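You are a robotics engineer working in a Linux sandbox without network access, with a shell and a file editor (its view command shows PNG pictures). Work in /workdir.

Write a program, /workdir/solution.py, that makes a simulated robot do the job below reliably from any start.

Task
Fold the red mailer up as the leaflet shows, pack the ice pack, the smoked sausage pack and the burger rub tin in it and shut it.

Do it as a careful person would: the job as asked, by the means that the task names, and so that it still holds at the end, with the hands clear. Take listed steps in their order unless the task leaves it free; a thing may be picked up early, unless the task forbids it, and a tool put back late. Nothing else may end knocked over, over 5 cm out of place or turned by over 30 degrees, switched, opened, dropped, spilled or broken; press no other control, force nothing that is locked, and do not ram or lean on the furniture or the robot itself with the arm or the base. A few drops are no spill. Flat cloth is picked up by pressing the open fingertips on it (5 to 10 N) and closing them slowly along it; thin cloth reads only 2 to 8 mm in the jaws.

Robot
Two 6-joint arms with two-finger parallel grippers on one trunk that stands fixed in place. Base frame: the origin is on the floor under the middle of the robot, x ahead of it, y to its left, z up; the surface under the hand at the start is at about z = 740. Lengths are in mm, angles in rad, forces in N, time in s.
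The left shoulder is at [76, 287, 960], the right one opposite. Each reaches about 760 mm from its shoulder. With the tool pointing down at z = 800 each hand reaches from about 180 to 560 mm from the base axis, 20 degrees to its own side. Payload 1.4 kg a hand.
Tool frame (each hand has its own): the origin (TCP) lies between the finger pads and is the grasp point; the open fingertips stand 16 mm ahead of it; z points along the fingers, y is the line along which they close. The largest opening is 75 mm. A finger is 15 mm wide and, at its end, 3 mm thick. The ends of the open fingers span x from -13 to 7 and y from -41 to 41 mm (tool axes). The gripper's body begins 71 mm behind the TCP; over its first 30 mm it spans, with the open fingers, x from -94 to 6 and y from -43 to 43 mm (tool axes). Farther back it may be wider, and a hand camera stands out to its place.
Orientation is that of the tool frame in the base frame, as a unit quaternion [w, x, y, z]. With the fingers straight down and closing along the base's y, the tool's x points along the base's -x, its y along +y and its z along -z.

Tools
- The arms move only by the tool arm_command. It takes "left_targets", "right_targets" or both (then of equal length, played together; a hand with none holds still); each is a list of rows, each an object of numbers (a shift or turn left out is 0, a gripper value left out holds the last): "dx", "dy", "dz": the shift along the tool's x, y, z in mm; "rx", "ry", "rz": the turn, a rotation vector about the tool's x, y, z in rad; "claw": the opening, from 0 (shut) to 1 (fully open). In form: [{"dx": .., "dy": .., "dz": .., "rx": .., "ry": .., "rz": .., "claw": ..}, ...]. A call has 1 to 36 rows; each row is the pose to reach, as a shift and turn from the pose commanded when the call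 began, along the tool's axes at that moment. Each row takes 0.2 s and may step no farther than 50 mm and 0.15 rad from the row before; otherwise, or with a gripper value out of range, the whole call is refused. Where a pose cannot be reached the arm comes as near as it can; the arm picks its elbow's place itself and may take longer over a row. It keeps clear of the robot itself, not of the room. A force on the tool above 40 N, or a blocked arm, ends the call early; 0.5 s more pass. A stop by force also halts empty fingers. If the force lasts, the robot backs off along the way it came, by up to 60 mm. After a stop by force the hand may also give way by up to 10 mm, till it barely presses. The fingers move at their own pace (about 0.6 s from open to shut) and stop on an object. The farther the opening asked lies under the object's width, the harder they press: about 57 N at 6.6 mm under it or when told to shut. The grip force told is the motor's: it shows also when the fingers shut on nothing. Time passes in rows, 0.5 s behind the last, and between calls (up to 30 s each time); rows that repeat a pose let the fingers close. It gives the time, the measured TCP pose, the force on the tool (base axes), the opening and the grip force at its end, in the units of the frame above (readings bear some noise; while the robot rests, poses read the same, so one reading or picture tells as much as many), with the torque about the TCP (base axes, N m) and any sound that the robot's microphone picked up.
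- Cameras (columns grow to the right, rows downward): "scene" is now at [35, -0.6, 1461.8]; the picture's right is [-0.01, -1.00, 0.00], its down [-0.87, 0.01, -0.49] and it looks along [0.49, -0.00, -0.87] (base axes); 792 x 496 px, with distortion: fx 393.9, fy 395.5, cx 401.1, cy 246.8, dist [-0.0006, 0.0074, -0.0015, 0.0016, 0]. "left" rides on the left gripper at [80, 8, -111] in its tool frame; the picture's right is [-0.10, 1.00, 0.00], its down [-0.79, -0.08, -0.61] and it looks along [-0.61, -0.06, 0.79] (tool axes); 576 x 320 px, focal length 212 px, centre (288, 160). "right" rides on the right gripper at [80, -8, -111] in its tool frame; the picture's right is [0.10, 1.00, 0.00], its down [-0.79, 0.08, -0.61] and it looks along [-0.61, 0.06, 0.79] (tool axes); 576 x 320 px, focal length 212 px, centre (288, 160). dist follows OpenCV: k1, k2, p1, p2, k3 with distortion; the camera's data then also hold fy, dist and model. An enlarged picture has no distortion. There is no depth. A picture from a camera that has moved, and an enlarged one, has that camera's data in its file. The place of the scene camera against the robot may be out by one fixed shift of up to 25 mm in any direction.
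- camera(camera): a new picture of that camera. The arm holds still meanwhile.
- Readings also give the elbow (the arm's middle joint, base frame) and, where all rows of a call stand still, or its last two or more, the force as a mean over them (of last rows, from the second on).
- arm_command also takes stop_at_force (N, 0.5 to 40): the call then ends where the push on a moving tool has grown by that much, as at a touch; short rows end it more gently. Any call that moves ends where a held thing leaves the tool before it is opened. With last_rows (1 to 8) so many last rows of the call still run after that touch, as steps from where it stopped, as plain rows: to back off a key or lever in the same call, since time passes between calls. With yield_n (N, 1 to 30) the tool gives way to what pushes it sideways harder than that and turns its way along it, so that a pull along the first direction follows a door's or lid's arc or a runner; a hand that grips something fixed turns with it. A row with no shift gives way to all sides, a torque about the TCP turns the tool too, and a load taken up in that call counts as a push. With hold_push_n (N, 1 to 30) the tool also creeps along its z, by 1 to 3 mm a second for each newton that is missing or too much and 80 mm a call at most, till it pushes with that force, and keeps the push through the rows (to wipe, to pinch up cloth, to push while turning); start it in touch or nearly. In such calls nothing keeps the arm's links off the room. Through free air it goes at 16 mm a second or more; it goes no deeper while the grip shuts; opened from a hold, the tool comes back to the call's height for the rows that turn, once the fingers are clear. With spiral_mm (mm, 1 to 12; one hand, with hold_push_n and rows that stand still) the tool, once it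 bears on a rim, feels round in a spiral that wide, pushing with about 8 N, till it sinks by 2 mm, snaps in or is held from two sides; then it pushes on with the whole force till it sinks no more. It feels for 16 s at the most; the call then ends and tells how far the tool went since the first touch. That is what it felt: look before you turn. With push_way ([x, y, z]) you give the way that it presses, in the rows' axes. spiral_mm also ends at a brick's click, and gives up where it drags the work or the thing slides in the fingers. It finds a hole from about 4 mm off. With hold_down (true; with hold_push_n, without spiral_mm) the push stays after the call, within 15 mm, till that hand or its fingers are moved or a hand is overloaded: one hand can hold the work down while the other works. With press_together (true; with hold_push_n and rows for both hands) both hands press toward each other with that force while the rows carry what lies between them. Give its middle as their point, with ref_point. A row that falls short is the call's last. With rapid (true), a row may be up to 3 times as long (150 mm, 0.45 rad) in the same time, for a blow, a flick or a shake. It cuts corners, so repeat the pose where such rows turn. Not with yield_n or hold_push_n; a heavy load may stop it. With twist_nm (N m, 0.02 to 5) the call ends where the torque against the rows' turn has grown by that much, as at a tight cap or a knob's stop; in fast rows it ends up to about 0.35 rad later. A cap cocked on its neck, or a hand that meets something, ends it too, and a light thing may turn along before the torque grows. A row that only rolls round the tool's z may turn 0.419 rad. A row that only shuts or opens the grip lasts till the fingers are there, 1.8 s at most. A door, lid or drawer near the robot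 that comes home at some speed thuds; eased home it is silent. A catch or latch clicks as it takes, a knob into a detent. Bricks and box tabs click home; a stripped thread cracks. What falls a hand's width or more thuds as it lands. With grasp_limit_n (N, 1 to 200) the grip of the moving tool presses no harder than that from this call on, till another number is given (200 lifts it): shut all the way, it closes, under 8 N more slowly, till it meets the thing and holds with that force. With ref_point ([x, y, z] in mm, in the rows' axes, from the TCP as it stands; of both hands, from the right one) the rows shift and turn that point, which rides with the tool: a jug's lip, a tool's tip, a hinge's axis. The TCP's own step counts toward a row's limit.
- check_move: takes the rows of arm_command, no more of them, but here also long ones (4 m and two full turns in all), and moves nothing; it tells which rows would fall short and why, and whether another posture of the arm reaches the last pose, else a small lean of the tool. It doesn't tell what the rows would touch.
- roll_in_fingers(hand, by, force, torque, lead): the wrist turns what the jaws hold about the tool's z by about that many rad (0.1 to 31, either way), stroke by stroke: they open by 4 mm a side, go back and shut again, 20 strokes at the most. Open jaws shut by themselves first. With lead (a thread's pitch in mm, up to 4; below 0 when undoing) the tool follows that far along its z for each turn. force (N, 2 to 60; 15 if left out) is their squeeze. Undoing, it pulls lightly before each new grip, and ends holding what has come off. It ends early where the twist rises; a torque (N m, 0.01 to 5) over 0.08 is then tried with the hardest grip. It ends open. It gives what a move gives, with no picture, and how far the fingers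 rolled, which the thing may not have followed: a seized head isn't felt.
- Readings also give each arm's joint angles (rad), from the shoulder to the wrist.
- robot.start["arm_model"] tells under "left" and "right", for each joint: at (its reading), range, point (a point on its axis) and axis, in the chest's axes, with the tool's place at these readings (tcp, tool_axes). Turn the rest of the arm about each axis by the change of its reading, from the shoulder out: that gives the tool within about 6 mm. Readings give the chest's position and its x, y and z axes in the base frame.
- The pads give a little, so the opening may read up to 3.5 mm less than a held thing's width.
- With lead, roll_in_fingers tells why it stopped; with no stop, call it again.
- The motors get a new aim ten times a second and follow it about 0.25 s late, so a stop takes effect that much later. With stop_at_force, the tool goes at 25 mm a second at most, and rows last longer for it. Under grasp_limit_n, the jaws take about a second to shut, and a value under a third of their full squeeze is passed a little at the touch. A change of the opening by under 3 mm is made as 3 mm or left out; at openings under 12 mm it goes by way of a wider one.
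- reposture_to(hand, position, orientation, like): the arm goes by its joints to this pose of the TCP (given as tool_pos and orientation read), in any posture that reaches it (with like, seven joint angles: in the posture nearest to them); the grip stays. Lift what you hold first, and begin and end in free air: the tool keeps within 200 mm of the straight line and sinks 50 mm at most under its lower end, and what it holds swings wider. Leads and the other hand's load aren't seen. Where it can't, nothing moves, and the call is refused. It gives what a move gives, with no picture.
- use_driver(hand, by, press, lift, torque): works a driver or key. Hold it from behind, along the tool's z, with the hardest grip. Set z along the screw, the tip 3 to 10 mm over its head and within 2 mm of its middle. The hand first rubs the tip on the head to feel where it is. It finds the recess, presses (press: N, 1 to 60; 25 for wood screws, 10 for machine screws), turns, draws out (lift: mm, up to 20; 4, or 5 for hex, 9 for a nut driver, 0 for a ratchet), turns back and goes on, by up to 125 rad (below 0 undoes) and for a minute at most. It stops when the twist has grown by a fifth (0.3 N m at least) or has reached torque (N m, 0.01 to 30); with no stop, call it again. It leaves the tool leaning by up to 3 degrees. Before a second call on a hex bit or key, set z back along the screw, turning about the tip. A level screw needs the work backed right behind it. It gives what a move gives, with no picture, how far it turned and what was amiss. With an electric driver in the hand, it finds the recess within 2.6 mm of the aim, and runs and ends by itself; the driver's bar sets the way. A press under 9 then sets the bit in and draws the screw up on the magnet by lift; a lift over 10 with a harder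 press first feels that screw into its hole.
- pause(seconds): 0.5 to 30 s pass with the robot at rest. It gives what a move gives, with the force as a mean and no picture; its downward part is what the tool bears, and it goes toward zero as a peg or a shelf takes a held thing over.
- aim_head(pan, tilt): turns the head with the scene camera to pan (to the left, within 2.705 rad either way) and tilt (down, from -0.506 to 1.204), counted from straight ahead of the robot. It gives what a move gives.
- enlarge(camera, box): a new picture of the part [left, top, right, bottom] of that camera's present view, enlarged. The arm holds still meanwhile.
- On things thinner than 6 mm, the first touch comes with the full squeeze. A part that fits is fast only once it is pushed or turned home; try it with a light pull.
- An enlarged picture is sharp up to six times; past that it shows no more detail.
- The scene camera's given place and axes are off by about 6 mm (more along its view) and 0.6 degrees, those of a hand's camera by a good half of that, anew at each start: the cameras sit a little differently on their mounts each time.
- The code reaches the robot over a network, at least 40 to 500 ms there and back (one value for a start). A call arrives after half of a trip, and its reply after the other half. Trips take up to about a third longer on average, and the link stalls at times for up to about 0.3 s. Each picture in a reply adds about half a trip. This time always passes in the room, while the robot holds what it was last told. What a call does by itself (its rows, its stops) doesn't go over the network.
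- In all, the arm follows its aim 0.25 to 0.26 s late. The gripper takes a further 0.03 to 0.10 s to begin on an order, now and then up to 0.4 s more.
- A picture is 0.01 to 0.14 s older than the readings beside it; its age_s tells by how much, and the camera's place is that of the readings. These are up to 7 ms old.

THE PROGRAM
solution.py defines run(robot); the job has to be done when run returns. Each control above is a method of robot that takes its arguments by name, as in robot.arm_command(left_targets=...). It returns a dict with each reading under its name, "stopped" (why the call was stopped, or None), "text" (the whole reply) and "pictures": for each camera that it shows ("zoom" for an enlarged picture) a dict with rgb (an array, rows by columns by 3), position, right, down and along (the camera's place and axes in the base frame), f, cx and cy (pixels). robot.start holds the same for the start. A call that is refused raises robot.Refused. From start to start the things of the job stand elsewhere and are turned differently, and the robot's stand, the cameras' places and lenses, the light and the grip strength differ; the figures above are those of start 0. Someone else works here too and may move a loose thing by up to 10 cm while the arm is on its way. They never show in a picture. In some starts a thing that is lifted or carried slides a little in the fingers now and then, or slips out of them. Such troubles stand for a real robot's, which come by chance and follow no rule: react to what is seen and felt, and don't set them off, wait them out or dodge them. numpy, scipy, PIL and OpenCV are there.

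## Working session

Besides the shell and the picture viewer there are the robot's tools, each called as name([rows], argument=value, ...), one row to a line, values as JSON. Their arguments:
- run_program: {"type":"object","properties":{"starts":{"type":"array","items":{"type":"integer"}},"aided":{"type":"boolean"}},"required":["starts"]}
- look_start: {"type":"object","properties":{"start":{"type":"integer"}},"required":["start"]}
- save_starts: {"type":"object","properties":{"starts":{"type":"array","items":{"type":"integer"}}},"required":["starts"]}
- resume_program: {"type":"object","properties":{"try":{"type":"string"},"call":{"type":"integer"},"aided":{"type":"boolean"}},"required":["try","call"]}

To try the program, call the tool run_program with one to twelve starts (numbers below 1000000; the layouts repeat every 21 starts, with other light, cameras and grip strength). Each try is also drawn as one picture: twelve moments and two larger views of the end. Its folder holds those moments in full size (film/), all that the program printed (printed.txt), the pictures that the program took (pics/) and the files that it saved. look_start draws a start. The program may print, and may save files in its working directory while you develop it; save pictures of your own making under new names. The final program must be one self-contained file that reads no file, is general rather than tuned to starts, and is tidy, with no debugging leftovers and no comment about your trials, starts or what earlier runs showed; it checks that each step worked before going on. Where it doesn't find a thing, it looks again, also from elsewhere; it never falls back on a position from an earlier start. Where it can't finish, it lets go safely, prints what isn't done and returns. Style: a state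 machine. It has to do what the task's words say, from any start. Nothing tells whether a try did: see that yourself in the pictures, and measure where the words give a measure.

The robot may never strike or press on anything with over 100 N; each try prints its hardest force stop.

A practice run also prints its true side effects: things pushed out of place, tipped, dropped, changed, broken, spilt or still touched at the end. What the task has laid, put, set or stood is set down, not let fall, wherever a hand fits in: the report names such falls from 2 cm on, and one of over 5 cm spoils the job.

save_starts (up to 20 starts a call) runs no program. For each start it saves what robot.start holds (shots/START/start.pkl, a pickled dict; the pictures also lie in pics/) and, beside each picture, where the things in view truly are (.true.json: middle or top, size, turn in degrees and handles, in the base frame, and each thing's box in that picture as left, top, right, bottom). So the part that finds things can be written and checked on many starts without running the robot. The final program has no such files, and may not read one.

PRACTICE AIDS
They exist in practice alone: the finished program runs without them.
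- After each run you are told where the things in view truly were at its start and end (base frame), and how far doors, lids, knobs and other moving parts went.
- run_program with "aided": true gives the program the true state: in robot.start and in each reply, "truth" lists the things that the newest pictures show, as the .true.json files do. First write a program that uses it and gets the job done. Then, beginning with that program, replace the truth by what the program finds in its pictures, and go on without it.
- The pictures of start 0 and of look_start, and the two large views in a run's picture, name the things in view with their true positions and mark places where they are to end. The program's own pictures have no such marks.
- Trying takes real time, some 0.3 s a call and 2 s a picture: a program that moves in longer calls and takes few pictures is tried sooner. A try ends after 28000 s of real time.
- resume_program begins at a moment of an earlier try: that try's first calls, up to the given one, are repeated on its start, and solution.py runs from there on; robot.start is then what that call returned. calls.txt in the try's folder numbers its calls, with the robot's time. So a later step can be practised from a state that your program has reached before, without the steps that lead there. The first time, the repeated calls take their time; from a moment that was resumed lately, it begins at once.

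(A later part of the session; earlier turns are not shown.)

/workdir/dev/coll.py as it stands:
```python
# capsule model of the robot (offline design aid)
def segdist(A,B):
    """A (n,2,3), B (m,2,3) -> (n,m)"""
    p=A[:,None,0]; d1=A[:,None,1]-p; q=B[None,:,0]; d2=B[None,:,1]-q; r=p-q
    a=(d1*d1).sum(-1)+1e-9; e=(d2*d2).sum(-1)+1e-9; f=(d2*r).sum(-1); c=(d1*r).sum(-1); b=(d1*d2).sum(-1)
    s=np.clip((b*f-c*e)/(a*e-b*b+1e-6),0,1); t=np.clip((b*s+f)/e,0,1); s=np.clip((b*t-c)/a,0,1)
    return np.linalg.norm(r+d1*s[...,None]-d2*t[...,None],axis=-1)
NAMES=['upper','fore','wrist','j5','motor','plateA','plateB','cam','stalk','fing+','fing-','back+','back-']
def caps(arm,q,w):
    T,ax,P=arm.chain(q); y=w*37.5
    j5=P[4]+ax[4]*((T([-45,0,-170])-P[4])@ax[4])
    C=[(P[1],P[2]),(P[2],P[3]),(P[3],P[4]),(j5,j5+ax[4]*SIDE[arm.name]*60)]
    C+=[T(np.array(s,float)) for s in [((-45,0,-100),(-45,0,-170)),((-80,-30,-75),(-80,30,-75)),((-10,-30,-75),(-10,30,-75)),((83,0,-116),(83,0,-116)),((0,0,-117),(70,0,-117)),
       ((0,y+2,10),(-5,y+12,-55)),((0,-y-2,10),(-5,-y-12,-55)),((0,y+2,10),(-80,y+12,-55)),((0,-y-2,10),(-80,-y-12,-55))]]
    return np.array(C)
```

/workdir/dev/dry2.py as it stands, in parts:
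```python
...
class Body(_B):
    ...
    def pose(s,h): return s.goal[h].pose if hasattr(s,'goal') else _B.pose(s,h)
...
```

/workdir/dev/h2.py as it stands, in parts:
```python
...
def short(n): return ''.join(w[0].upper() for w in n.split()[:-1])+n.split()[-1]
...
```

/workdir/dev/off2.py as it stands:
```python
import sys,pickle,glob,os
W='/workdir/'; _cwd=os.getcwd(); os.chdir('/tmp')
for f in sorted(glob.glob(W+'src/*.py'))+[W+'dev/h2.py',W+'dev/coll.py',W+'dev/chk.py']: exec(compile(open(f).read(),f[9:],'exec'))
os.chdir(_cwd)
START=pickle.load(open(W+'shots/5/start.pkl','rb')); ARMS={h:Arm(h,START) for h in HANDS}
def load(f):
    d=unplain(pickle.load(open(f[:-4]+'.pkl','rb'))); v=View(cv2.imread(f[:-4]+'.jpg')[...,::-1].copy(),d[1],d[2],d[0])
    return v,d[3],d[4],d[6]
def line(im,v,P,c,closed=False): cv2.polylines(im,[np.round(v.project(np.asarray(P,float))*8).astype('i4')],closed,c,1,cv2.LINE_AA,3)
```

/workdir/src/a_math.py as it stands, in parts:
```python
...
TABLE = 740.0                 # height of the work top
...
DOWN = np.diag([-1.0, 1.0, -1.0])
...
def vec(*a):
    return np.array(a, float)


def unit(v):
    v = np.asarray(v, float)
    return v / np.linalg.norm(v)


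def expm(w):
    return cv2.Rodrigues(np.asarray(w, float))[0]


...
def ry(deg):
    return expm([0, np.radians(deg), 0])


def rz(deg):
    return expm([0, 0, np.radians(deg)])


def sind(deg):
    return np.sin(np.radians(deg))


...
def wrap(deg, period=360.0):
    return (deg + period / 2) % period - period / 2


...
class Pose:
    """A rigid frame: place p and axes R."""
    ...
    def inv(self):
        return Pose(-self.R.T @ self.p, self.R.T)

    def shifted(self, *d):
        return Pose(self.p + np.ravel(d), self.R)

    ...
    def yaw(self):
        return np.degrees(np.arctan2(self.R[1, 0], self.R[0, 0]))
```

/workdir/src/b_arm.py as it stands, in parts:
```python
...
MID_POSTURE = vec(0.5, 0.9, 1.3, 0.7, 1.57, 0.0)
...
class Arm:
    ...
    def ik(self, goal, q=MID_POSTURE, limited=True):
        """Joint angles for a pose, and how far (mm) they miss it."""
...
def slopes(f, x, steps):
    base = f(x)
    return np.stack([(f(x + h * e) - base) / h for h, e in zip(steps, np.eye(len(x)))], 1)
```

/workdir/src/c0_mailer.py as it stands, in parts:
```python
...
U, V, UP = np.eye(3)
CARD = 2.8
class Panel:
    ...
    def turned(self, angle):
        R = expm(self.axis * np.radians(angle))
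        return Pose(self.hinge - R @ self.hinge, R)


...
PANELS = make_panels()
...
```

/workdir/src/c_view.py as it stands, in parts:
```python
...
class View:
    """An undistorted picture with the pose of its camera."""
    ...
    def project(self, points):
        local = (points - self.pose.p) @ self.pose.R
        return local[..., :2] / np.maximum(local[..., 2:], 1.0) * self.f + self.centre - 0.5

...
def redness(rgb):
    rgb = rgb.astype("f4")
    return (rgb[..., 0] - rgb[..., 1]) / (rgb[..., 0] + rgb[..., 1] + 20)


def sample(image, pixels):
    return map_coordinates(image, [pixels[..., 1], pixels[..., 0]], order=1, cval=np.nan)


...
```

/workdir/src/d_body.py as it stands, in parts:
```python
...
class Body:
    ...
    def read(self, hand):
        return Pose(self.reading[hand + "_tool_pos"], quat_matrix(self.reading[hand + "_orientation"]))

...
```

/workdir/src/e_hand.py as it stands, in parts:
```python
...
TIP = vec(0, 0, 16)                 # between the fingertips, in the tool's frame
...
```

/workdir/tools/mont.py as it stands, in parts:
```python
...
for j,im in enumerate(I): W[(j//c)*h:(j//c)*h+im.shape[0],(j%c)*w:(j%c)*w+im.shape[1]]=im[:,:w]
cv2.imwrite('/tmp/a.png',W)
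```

```bash
cd /workdir; cat > src/c_wfit.py <<'E'


# ---------------------------------------------------------------- the mailer in a picture

CREASES = list(PANELS)[1:]
BOUNDS = np.array([[p.outline[:, :2].min(0), p.outline[:, :2].max(0)] for p in PANELS.values()])


def rim_samples():
    """Points round every panel: the panel's number, the point, the way out of the panel, and whether it is a cut edge."""
    outlines, rows = [p.outline[:, :2].astype("f4") for p in PANELS.values()], []
    for k, panel in enumerate(PANELS.values()):
        hand = np.sign(cv2.contourArea(outlines[k], True))
        for a, b in zip(panel.outline, np.roll(panel.outline, -1, 0)):
            length = np.linalg.norm(b - a)
            for t in np.linspace(2.5, length - 2.5, int(length / 6)):
                point, out = a + unit(b - a) * t, hand * np.cross(unit(b - a), UP)
                beyond = tuple(map(float, (point + 0.8 * out)[:2]))
                if not (abs(point[1]) > 248 and 18 < abs(point[0]) < 53):
                    rows.append((k, point, out, all(cv2.pointPolygonTest(o, beyond, False) < 0 for o in outlines)))
    return map(np.array, zip(*rows))


RIM_PANEL, RIM_POINTS, RIM_OUT, RIM_CUT = rim_samples()


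class Shape:
    """The mailer in one state: its x, y and yaw, then the angles of its creases."""

    def __init__(self, state):
        frames = {"floor": Pose([*state[:2], TABLE], rz(state[2]))}
        for name, angle in zip(CREASES, state[3:]):
            frames[name] = frames[PANELS[name].parent] * PANELS[name].turned(angle)
        self.outlines = [frames[name](panel.outline) for name, panel in PANELS.items()]
        self.R, self.p = np.array([f.R for f in frames.values()]), np.array([f.p for f in frames.values()])
        R = self.R[RIM_PANEL]
        self.points = np.einsum("nij,nj->ni", R, RIM_POINTS) + self.p[RIM_PANEL]
        self.outs, self.faces = np.einsum("nij,nj->ni", R, RIM_OUT), R[:, :, 2]

    def mask(self, view, shrink=1):
        mask = np.zeros([n // shrink for n in view.rgb.shape[:2]], "u1")
        for outline in self.outlines:
            corners = np.clip((view.project(outline) + 0.5) / shrink - 0.5, -4000, 4000)
            cv2.fillPoly(mask, [np.round(corners * 16).astype("i4")], 1, shift=4)
        return mask

    def cut_faces(self, eye):
        """Which of the rim's points lie on a cut face that is turned to the eye, with no panel in between."""
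        rays = eye - self.points
        facing = RIM_CUT & ((rays * self.outs).sum(1) > 0.3 * np.linalg.norm(rays, axis=1))
        starts = (self.points[facing] - self.p[:, None]) @ self.R - UP * CARD / 2
        ways = unit_rows(rays[facing]) @ self.R
        reach = -starts[..., 2] / (ways[..., 2] + 1e-9)
        hits = (starts + ways * reach[..., None])[..., :2]
        facing[facing] = ~((reach > 3) & (hits > BOUNDS[:, :1]).all(2) & (hits < BOUNDS[:, 1:]).all(2)).any(0)
        return facing


def chroma(rgb):
    rgb = rgb.astype("f4")
    return (rgb[..., [0, 2]] - rgb[..., 1:2]) / (rgb.sum(-1, keepdims=True) + 10)


def is_table(rgb, colour):
    return (np.linalg.norm(chroma(rgb) - chroma(colour), axis=-1) < 0.04) & (rgb.sum(-1) > 0.35 * colour.sum())


class MailerFit:
    """Fits the mailer's state to a picture, by its outline on the table and by its tan cut edges."""

    def __init__(self, view, table_colour):
        self.view = view
        smooth = cv2.GaussianBlur(view.rgb.astype("f4"), (0, 0), 1.0)
        self.card, self.table = redness(smooth) > 0.2, is_table(smooth, table_colour)
        self.vote = cv2.resize(self.card.astype("f4") - self.table, None, fx=0.5, fy=0.5, interpolation=cv2.INTER_AREA)
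        self.vote = self.vote[:len(smooth) // 2, :smooth.shape[1] // 2]
        self.red = cv2.GaussianBlur(view.rgb[..., 0].astype("f4") - view.rgb[..., 1], (0, 0), 0.6)
        ratio = smooth[..., 1] / (smooth[..., 0] + 5)
        inside = cv2.morphologyEx(self.card.astype("u1"), cv2.MORPH_CLOSE, np.ones((9, 9), "u1"))
        self.tan = np.clip(cv2.morphologyEx(ratio, cv2.MORPH_TOPHAT, np.ones((9, 9), "u1")), 0, 0.4) * inside
        self.tan_near = np.minimum(cv2.GaussianBlur(self.tan, (0, 0), 3) / 0.12, 1)

    def score(self, state):
        shape = Shape(state)
        cuts = self.view.project(shape.points[shape.cut_faces(self.view.pose.p)])
        return 4 * (shape.mask(self.view, 2) * self.vote).sum() + 50 * np.nansum(sample(self.tan_near, cuts))

    def agreement(self, state):
        """The share of card among the card and table that are seen where this state has the mailer."""
        votes = self.vote[Shape(state).mask(self.view, 2) > 0]
        return (votes > 0.5).sum() / ((np.abs(votes) > 0.5).sum() + 1)

    def scan(self, state, guess, spread, k, values):
        trials = [np.where(np.arange(len(state)) == k, value, state) for value in values]
        return max(trials, key=lambda s: self.score(s) - 40 * ((s[k] - guess[k]) / spread[k]) ** 2)

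    def edges(self, state, reach):
        """The rim's points that are seen, where they are seen, and the picture's direction across each."""
        shape, view = Shape(state), self.view
        pixels = view.project(shape.points)
        along = view.project(shape.points + np.cross(shape.faces, shape.outs)) - pixels
        across = unit_rows(along[:, ::-1] * [1, -1])
        across *= np.sign(((view.project(shape.points + shape.outs) - pixels) * across).sum(1))[:, None]
        half = np.abs(((view.project(shape.points + shape.faces * CARD / 2) - pixels) * across).sum(1))
        mask = shape.mask(view).astype("f4")
        covered = np.array([sample(mask, pixels + across * d) > 0.2 for d in (-7, 5, 8)])
        cut = shape.cut_faces(view.pose.p)
        steps = np.arange(-reach - 5, reach + 5.01, 0.5)
        line, rows = pixels[:, None] + across[:, None] * steps[:, None], np.arange(len(pixels))
        card, table, red = (np.nan_to_num(sample(image.astype("f4"), line)) for image in (self.card, self.table, self.red))
        tan = np.nan_to_num(sum(sample(self.tan, line + along[:, None] * t) for t in (-3, -1.5, 0, 1.5, 3)) / 5)
        outline = ~covered[1] & ~covered[2]
        profile = np.where(outline[:, None], -np.gradient(red, axis=1) / 40, tan)
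        inner, outer = np.roll(card, 10, 1), np.roll(np.where(outline[:, None], table, card), -10, 1)
        k = 10 + (profile * (inner > 0.5) * (outer > 0.5) * (1 - 0.3 * (steps / steps[-1]) ** 2))[:, 10:-10].argmax(1)
        good = ((outline | cut & covered.all(0)) & (np.linalg.norm(along, axis=1) > 0.3)
                & (profile[rows, k] > 0.08) & (inner[rows, k] > 0.5) & (outer[rows, k] > 0.5))
        window = k[:, None] + np.arange(-5, 6)
        weights = np.maximum(profile[rows[:, None], window], 0) ** 2 + 1e-9
        offset = (weights * steps[window]).sum(1) / weights.sum(1) - np.where(outline & ~cut, half, 0)
        return good, (pixels + across * offset[:, None])[good], across[good]

    def refine(self, state, guess, spread, reaches):
        for reach in reaches:
            good, found, across = self.edges(state, reach)

            def misses(x):
                return ((self.view.project(Shape(x).points[good]) - found) * across).sum(1)

            J = slopes(misses, state, np.full(len(state), 0.05))
            for _ in range(3):
                miss = misses(state)
                weight = 0.4 / (1 + (miss / max(0.8, reach / 3)) ** 2)
                A = J.T @ (J * weight[:, None]) + np.diag(spread ** -2.0)
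                state = state - np.linalg.solve(A, J.T @ (weight * miss) + (state - guess) / spread ** 2)
        return state, np.sqrt(np.diag(np.linalg.inv(A)))

    def fit(self, guess, spread):
        """The best state near the guess, and how unsure each of its numbers still is."""
        loose = [k for k in range(3, len(guess)) if spread[k] > 4]
        state = guess
        for round_ in range(2):
            for k in (0, 1, 2):
                state = self.scan(state, guess, spread, k, state[k] + np.arange(-3, 4) * spread[k] / (2 + 3 * round_))
            for k in loose:
                values = guess[k] + np.arange(-2.5 * spread[k], 2.5 * spread[k], 3)
                state = self.scan(state, guess, spread, k, values[(values > -10) & (values < 175)])
        return self.refine(state, guess, spread, (8, 5, 3, 2))
E
python3 - <<'E'
s=open('/workdir/src/a_math.py').read()
s=s.replace('''def expm(w):''','''def unit_rows(rows):
    return rows / (np.linalg.norm(rows, axis=-1, keepdims=True) + 1e-9)


def expm(w):''')
open('/workdir/src/a_math.py','w').write(s)
E
cat > dev/vfit.py <<'E'
exec(open('/workdir/dev/off2.py').read())
import time
def draw(v,state,fit=None,z=1):
    im=cv2.resize(v.rgb,None,fx=z,fy=z,interpolation=cv2.INTER_CUBIC); w=View(im,v.f*z,v.centre*z,v.pose)
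    for o in Shape(state).outlines: line(im,w,o,(255,255,0),True)
    if fit:
        for p in fit.edges(state,2)[1]: cv2.circle(im,tuple(np.round((p+.5)*z-.5).astype(int)),1,(0,255,255),-1)
    return im[...,::-1]
if __name__=='__main__':
  rng=np.random.default_rng(0); ims=[]
  for f in sum([sorted(glob.glob(W+'runs/%s*_scene.jpg'%p)) for p in sys.argv[1:]],[]):
    v,box,ang,hands=load(f); true=np.r_[box.p[:2],box.yaw(),[ang[c] for c in CREASES]]
    spread=np.r_[6,6,2,np.full(16,3.)]; loose=[3+k for k in range(16) if true[3+k]>5]
    loose=list(rng.permutation(loose)[:3]); spread[loose]=14
    guess=true+rng.normal(size=19)*spread*.6
    col=np.median(v.rgb[-40:-10,300:500].reshape(-1,3),0)*1.1
    t=time.time(); F=MailerFit(v,col); x,sd=F.fit(guess,spread); e=x-true
    print(f[14:17],f[-13:-10],'%.1fs'%(time.time()-t),'pose %.1f,%.1f,%.1f'%tuple(e[:3]),'ag%.2f'%F.agreement(x),' '.join('%s%s %d%+.0f~%.0f'%('*'*(3+k in loose),short(c),true[3+k],e[3+k],sd[3+k]) for k,c in enumerate(CREASES) if abs(e[3+k])>2.5 and (sd[3+k]<1.5 or 3+k in loose)))
    ims.append(draw(v,x,F))
  ims=ims[:6]; ims+=[0*ims[0]]*(-len(ims)%2); cv2.imwrite('/tmp/a.png',np.vstack([np.hstack(ims[i:i+2]) for i in range(0,len(ims),2)]))
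E
python3 dev/vfit.py 047*/ 050*/ 056*/
```

```text
047 115 0.3s pose 0.1,0.4,-0.5 ag1.00 
047 128 0.3s pose -0.4,0.3,-1.0 ag0.99 *Rwing 15+3~1
047 133 0.3s pose -0.2,-0.0,-0.9 ag1.00 
047 144 0.3s pose -0.3,0.0,-0.8 ag1.00 *Rwing 15+5~3
047 163 0.3s pose -0.0,0.1,-0.7 ag1.00 back 44+3~1 *Rwing 15+6~3
047 180 0.3s pose 0.6,-0.7,-0.4 ag1.00 *Rwing 15+5~3
047 201 0.3s pose 0.7,-0.5,-0.4 ag1.00 back 43+3~1 *Rwing 15+7~3
047 220 0.3s pose -0.3,-0.3,-0.5 ag1.00 *Linner 20+3~4
047 237 0.3s pose 0.7,-0.3,-0.5 ag1.00 *Linner 20+5~4
047 250 0.3s pose -0.2,0.3,-0.5 ag1.00 *LBear 87-7~14
047 257 0.3s pose 0.4,-0.3,-0.6 ag1.00 lid -8+6~1 *LBear 87-10~14
047 288 0.3s pose -0.2,0.1,-0.3 ag1.00 back 91+3~1 *LBear 87+20~14 *Rinner 47-12~14
047 333 0.3s pose -0.1,0.0,-0.2 ag1.00 *Rtop 69+7~3
047 342 0.3s pose -0.2,0.2,-0.2 ag1.00 lid -8+5~1 *Rtop 69-3~12
050 367 0.3s pose 0.1,0.3,-0.6 ag1.00 *back 91+3~1 tuck 0+3~1
050 377 0.3s pose 0.0,0.5,-0.5 ag1.00 lid -8+5~1 *Linner 20+4~4 *RBear 89-7~14
050 406 0.3s pose 0.9,-2.7,-1.2 ag1.00 *back 83+4~2 *RBear 89+7~14 *Router 89+13~1
050 441 0.3s pose -0.1,0.4,-0.4 ag1.00 *front 91-6~0 *Ltop 77-24~5 *RBear 89+6~14
050 464 0.3s pose 0.3,0.2,-0.6 ag1.00 LFear 89-6~1 *RFear 89+6~14 RBear 89-5~1 *Rinner 100+16~3
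050 490 0.3s pose 0.0,-0.1,-0.9 ag1.00 LFear 89-6~1 LBear 89-6~1 *Rtop 79-19~10
050 517 0.3s pose 0.3,-0.1,-0.9 ag1.00 LFear 89-4~1 LBear 89-6~1 RFear 89-6~1 *RBear 89+15~1
050 547 0.3s pose 0.3,-0.1,-0.9 ag0.99 *LBear 89-6~1 *RFear 89+16~14 RBear 89-6~1
050 564 0.3s pose 0.1,-0.5,-0.1 ag0.98 *tuck 37+3~14 LFear 89-6~1 LBear 89-7~1 RFear 89-5~1 RBear 89-5~1 *Rtop 79+6~3
050 593 0.3s pose 0.4,-0.5,-0.6 ag0.99 *LFear 89+13~14 *LBear 89-7~1 RFear 89-5~1
050 612 0.3s pose 0.3,0.2,0.0 ag0.98 *LFear 89-11~14 *Ltop 79-9~14 RBear 89-7~1
050 641 0.3s pose -0.1,-0.2,-0.4 ag0.98 tuck 36-7~0 *RBear 89-9~2 *Rinner 100+5~14
050 666 0.3s pose 0.1,0.4,-0.7 ag0.98 *RFear 89+11~14 RBear 89-5~0
056 599 0.3s pose 0.0,0.8,-0.0 ag0.98 LBear 89-6~1 *Ltop 79+12~3 *RBear 89-9~1
056 614 0.3s pose 0.2,0.7,-0.9 ag0.98 *RFear 89+4~14 *RBear 89+15~1
056 647 0.3s pose 0.5,0.8,-0.4 ag0.98 LFear 89-5~1 LBear 89-5~1 *Linner 100+12~3
056 662 0.3s pose 0.5,0.6,-0.5 ag0.98 LFear 89-4~1 LBear 89-5~1
056 691 0.3s pose 0.1,1.4,-0.9 ag1.00 *tuck 86-16~6 LFear 89-5~1 LBear 89-5~1
056 710 0.3s pose -0.1,1.4,-0.6 ag1.00 *lid 65-8~1 *LFear 89-5~1 LBear 89-3~1 *Linner 100-4~14
056 735 0.3s pose 0.3,-1.4,-0.8 ag1.00 tuck 88-3~1 LBear 89-7~1 *Linner 100+10~3 RFear 89-4~1 RBear 89-5~1
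056 737 0.3s pose 0.1,0.6,-0.7 ag1.00 tuck 88-3~0 LFear 89-3~1 LBear 89-5~1 *RFear 89-9~1 *Rtop 79-12~12
```

```bash
cd /workdir; sed -i 's/((reach > 3) \&/((reach > 1.5) \&/' src/c_wfit.py; cat > dev/items.py <<'E'
import json,glob
def layout(s):
    T={}
    for f in glob.glob('/workdir/shots/%d/pics/*.true.json'%s):
        d=json.load(open(f))
        for t in (d if isinstance(d,list) else d.get('things',d)):
            if 'red mailer ' not in t['name']: T[t['name']]=t
    return T
E
python3 - <<'E'
exec(open('/workdir/dev/off2.py').read()); exec(open('/workdir/dev/items.py').read())
def margin(arm,pose):
    q,m=arm.ik(pose,MID_POSTURE,False)
    if m>1: return -99
    return np.degrees(min((q-arm.limits[:,0]).min(),(arm.limits[:,1]-q).min(),q[2]-0.4))
print(np.degrees(ARMS['left'].limits).T)
for s in range(20):
    T=layout(s); out=[]
    for n in ('ice pack','smoked sausage pack','burger rub tin'):
        t=T[n]; h='left' if t['centre'][1]>0 else 'right'; a=ARMS[h]; P=Pose([*t['centre'][:2],740],rz(t['yaw']))
        res=[]
        for lean in (-25,0,16,26,38,48):
            R=ry(-lean)@DOWN; g=Pose(vec(0,0,4+6*abs(sind(lean)))-R@TIP,R)
            res.append(max(min(margin(a,(P*Pose(np.zeros(3),rz(k))*g).shifted(0,0,z)) for z in (-3,60)) for k in (0,180)))
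        d=P.p-a.base; rel=abs(wrap(t['yaw']-np.degrees(np.arctan2(d[1],d[0])),180))
        if res[3]<12: out.append('%s r%d rel%d %s'%(n[:3],np.hypot(*d[:2]),rel,np.round(res).astype(int)))
    print(s,*out)
E
```

```text
[[-148.  -88.    2.  -88.    2. -118.]
 [ 173.  118.  175.   88.  178.  118.]]
0
1
2
3
4
5
6
7
8
9
10 ice r589 rel50 [ -5 -99 -99 -99  18  36]
11
12
13 ice r577 rel64 [-17 -99 -99 -99 -99  13]
14
15
16
17
18
19
```

```bash
cd /workdir && ls && wc -l src/* dev/*.py
```

```text
__pycache__
dev
pics
runs
shots
solution.py
src
start0
tools
    91 src/a_math.py
   121 src/b_arm.py
    56 src/c0_mailer.py
   165 src/c_view.py
   148 src/c_wfit.py
   157 src/d_body.py
   168 src/e_hand.py
   469 src/g_job.py
    38 dev/base.py
    22 dev/bot0.py
    51 dev/chk.py
    15 dev/coll.py
    51 dev/dry.py
    57 dev/dry2.py
    45 dev/e1.py
    12 dev/e10.py
    11 dev/e11.py
    21 dev/e12.py
    26 dev/e13.py
    21 dev/e2.py
    29 dev/e3.py
     4 dev/e4.py
    35 dev/e5.py
    21 dev/e6.py
    17 dev/e7.py
    21 dev/e8.py
    29 dev/e9.py
    42 dev/flat.py
    91 dev/h2.py
    27 dev/harness.py
     8 dev/items.py
    21 dev/mk12.py
     1 dev/n.py
     6 dev/off.py
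     9 dev/off2.py
    16 dev/q0.py
    16 dev/q12.py
    16 dev/q5.py
     8 dev/reach.py
    55 dev/s1.py
    68 dev/s2.py
    88 dev/s3.py
   132 dev/s4.py
    28 dev/s5.py
    43 dev/s6.py
    15 dev/s7.py
    22 dev/s8.py
    10 dev/scan.py
     1 dev/stages.py
     1 dev/t0.py
     1 dev/t12.py
     1 dev/t5.py
    20 dev/vfit.py
    48 dev/x.py
  2695 total
```

```bash
cd /workdir && cat src/a_math.py src/b_arm.py src/c0_mailer.py
```

```text
from copy import copy

import cv2
import numpy as np
from scipy.ndimage import gaussian_filter, map_coordinates
from scipy.spatial.transform import Rotation

TABLE = 740.0                 # height of the work top
HANDS = ("left", "right")
SIDE = {"left": 1, "right": -1}
DOWN = np.diag([-1.0, 1.0, -1.0])


# ---------------------------------------------------------------- rotations

def vec(*a):
    return np.array(a, float)


def unit(v):
    v = np.asarray(v, float)
    return v / np.linalg.norm(v)


def unit_rows(rows):
    return rows / (np.linalg.norm(rows, axis=-1, keepdims=True) + 1e-9)


def expm(w):
    return cv2.Rodrigues(np.asarray(w, float))[0]


def logm(R):
    return Rotation.from_matrix(R).as_rotvec()


def rx(deg):
    return expm([np.radians(deg), 0, 0])


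def ry(deg):
    return expm([0, np.radians(deg), 0])


def rz(deg):
    return expm([0, 0, np.radians(deg)])


def sind(deg):
    return np.sin(np.radians(deg))


def cosd(deg):
    return np.cos(np.radians(deg))


def wrap(deg, period=360.0):
    return (deg + period / 2) % period - period / 2


def quat_matrix(q):
    return Rotation.from_quat([q[1], q[2], q[3], q[0]]).as_matrix()


class Pose:
    """A rigid frame: place p and axes R."""

    def __init__(self, p, R):
        self.p, self.R = np.asarray(p, float), np.asarray(R, float)

    def __mul__(self, other):
        return Pose(self.p + self.R @ other.p, self.R @ other.R)

    def __call__(self, points):
        return np.asarray(points, float) @ self.R.T + self.p

    def inv(self):
        return Pose(-self.R.T @ self.p, self.R.T)

    def shifted(self, *d):
        return Pose(self.p + np.ravel(d), self.R)

    def moved(self, x):
        """Shifted by x[:3] and turned by x[3:] about its own origin, in the outer axes."""
        return Pose(self.p + x[:3], expm(x[3:]) @ self.R)

    def minus(self, other):
        return np.r_[self.p - other.p, logm(self.R @ other.R.T)]

    def yaw(self):
        return np.degrees(np.arctan2(self.R[1, 0], self.R[0, 0]))


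# ---------------------------------------------------------------- arm model

JOINTS = [0, 1, 3, 4, 5, 6]
MID_POSTURE = vec(0.5, 0.9, 1.3, 0.7, 1.57, 0.0)


class OutOfReach(Exception):
    pass


class Arm:
    """Kinematics of one arm, and a model of how far it lies from its readings."""

    # spread of the error terms: joint offsets, joint gains, sag, camera mount, base shift
    SPREAD = np.r_[np.radians([2, 4, 4, 4, 3, 3]), np.radians([2, 1.5, 1.5, 1, 1, 1]),
                   np.radians([0.3, 0.4, 0.6, 0.6]), [3, 3, 3], np.radians([0.4] * 3), [18, 18, 3]]
    PLAY = np.radians([0.15, 0.12, 0.15, 0.25, 0.3, 0.3])
    STIFFNESS = vec(80, 80, 80, 10, 10, 10) * 1000      # N mm for each rad

    def __init__(self, name, start):
        model, chest = start["arm_model"][name], np.array(start["chest position"])
        self.name = name
        self.q0 = np.array(model["at"])[JOINTS]
        self.limits = np.array(model["range"])[JOINTS]
        self.points = np.array(model["point"])[JOINTS] + chest
        self.axes = np.array([unit(a) for a in np.array(model["axis"])[JOINTS]])
        self.tool0 = Pose(np.array(model["tcp"]) + chest,
                          Rotation.from_matrix(np.array(model["tool_axes"]).T).as_matrix())
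        self.base = self.points[0]
        self.terms = np.zeros(len(self.SPREAD))
        self.sightings = []
        self.tip_sightings = []

    def chain(self, q):
        R, t, axes, points = np.eye(3), np.zeros(3), [], []
        for axis, point, turn in zip(self.axes, self.points, q - self.q0):
            axes.append(R @ axis)
            points.append(R @ point + t)
            r = expm(axis * turn)
            t, R = t + R @ (point - r @ point), R @ r
        return Pose(t, R) * self.tool0, np.array(axes), np.array(points)

    def fk(self, q):
        return self.chain(q)[0]

    def jacobian(self, q, at=None):
        tool, axes, points = self.chain(q)
        at = tool.p if at is None else at
        return tool, np.vstack([np.cross(axes, at - points).T, axes.T])

    def ik(self, goal, q=MID_POSTURE, limited=True):
        """Joint angles for a pose, and how far (mm) they miss it."""
        q, weight = np.array(q, float), vec(1, 1, 1, 200, 200, 200)
        for _ in range(60):
            tool, J = self.jacobian(q)
            miss = np.r_[goal.p - tool.p, cv2.Rodrigues(goal.R @ tool.R.T)[0].ravel()] * weight
            if np.linalg.norm(miss) < 0.05:
                break
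            J = J * weight[:, None]
            step = np.linalg.solve(J.T @ J + 25 * np.eye(6), J.T @ miss)
            q += step * min(1.0, 0.4 / np.abs(step).max())
            if limited:
                q = np.clip(q, self.limits[:, 0], self.limits[:, 1])
        return q, np.linalg.norm(miss)

    def features(self, q):
        """The joints' errors are features(q) @ terms[:16]."""
        tool, axes, points = self.chain(q)
        masses = [(1.0, (points[1] + points[2]) / 2, 2), (1.0, (points[2] + points[3]) / 2, 3),
                  (0.4, points[4], 4), (0.4, points[5], 5), (0.6, tool([-35, 0, -85]), 6)]
        load = [sum(0.0098 * m * (axes[j][1] * (c - points[j])[0] - axes[j][0] * (c - points[j])[1])
                    for m, c, last in masses if j < last) for j in range(6)]
        return np.hstack([np.eye(6), np.diag(q - MID_POSTURE), np.diag(load)[:, 1:5]])

    def true_pose(self, q, read):
        """Where the tool really is, given the joint angles and the pose that it reads."""
        real = self.fk(q + self.features(q) @ self.terms[:16])
        return (real * self.fk(q).inv() * read).shifted(self.terms[22:25])

    def aim(self, goal, q, wrench):
        """The pose to command, with its joint angles, so that the tool gets to goal and pushes with wrench."""
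        real, miss = self.ik(goal.shifted(-self.terms[22:25]), q, limited=False)
        if miss > 3:
            raise OutOfReach("the %s arm is too short" % self.name)
        q = real.copy()
        for _ in range(2):
            q = real - self.features(q) @ self.terms[:16]
        q += wrench @ self.jacobian(real)[1] / self.STIFFNESS
        return self.fk(q), q

    def true_mount(self, mount):
        return mount.moved(self.terms[16:22])

    def calibrate(self):
        """Fit the error terms to the camera poses and the fingertips that were seen."""
        for round_ in range(5):
            A, b = np.diag(self.SPREAD ** -2.0), -self.terms / self.SPREAD ** 2
            for q, read, mount, seen, spread in self.sightings:
                tool, F = self.true_pose(q, read), self.features(q)
                camera = tool * self.true_mount(mount)
                J = self.jacobian(q + F @ self.terms[:16], camera.p - self.terms[22:25])[1]
                H = np.hstack([J @ F, np.kron(np.eye(2), tool.R), np.eye(6)[:, :3]])
                W = np.linalg.inv(spread + (J * self.PLAY ** 2) @ J.T)
                miss = seen.minus(camera)
                if round_ > 1:
                    W = W / (1 + miss @ W @ miss / 15)
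                A, b = A + H.T @ W @ H, b + H.T @ W @ miss
            for lens, mount, tips, pixels in self.tip_sightings:
                def project(x):
                    return lens.at(mount.moved(x)).project(tips).ravel()
                H = np.zeros((pixels.size, len(b)))
                H[:, 16:22] = slopes(project, self.terms[16:22], [0.1] * 3 + [1e-3] * 3)
                A, b = A + H.T @ H / 0.5, b + H.T @ (pixels.ravel() - project(self.terms[16:22])) / 0.5
            self.terms = self.terms + np.linalg.solve(A, b)


def slopes(f, x, steps):
    base = f(x)
    return np.stack([(f(x + h * e) - base) / h for h, e in zip(steps, np.eye(len(x)))], 1)


# ---------------------------------------------------------------- the mailer
# Mailer frame: origin in the middle of the floor, on the table; U to the lid, V to the left.

U, V, UP = np.eye(3)
CARD = 2.8


class Panel:
    """A flat piece of the blank that hangs on its parent by a crease."""

    def __init__(self, parent, hinge, out, outline):
        self.parent, self.hinge, self.out = parent, vec(*hinge, CARD / 2), out
        self.axis = np.cross(out, UP)
        self.outline = np.array([(u, v, CARD / 2) for u, v in outline], float)

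    def turned(self, angle):
        R = expm(self.axis * np.radians(angle))
        return Pose(self.hinge - R @ self.hinge, R)


def make_panels():
    def both_sides(half):
        return half + [(u, -v) for u, v in half[::-1] if v]

    panels = {
        "floor": Panel(None, (0, 0), U, both_sides([(-66.5, 108.2), (66.5, 108.2)])),
        "front": Panel("floor", (-66.5, 0), -U, both_sides([(-123.5, 0), (-127, 8), (-134.1, 11), (-134.1, 105), (-66.5, 105)])),
        "back": Panel("floor", (66.5, 0), U, both_sides([(66.5, 105), (134.9, 105)])),
        "lid": Panel("back", (134.9, 0), U, both_sides([(134.9, 97.5), (264.2, 97.5)])),
        "tuck": Panel("lid", (264.2, 0), U, both_sides([(264.2, 92.1), (303.7, 92.1), (312.1, 90.4), (319.3, 85.6),
                                                        (324, 78.4), (325.7, 70)]))}
    ear = [(70, 105), (70, 163), (74.5, 167.2), (116.7, 167.2), (130, 142), (132.7, 105)]
    wing = [(137.8, 97.5), (139.5, 107.5), (146, 120), (159.5, 134.3), (174, 145.5), (192, 155.8), (236.8, 155.8),
            (256.6, 97.5)]
    for hand, s in SIDE.items():
        for name, parent, outline in (
                ("front ear", "front", [(-u, v) for u, v in ear]),
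                ("back ear", "back", ear),
                ("outer", "floor", [(-67.9, 108.2), (-67.9, 176.2), (67.9, 176.2), (67.9, 108.2)]),
                ("top", hand + " outer", [(-66, 176.2), (-66, 183.1), (66, 183.1), (66, 176.2)]),
                ("inner", hand + " top", [(-63.5, 183.1), (-60.4, 248.8), (60.4, 248.8), (63.5, 183.1)]),
                ("wing", "lid", wing)):
            panels[hand + " " + name] = Panel(parent, (0, s * outline[0][1]), s * V, [(u, s * v) for u, v in outline])
    return panels


PANELS = make_panels()


def panel_pose(name, angles):
    """Takes points of the flat blank to where that panel holds them, with the creases at these angles."""
    panel = PANELS[name]
    own = panel.turned(angles.get(name, 0.0))
    return own if panel.parent is None else panel_pose(panel.parent, angles) * own
```

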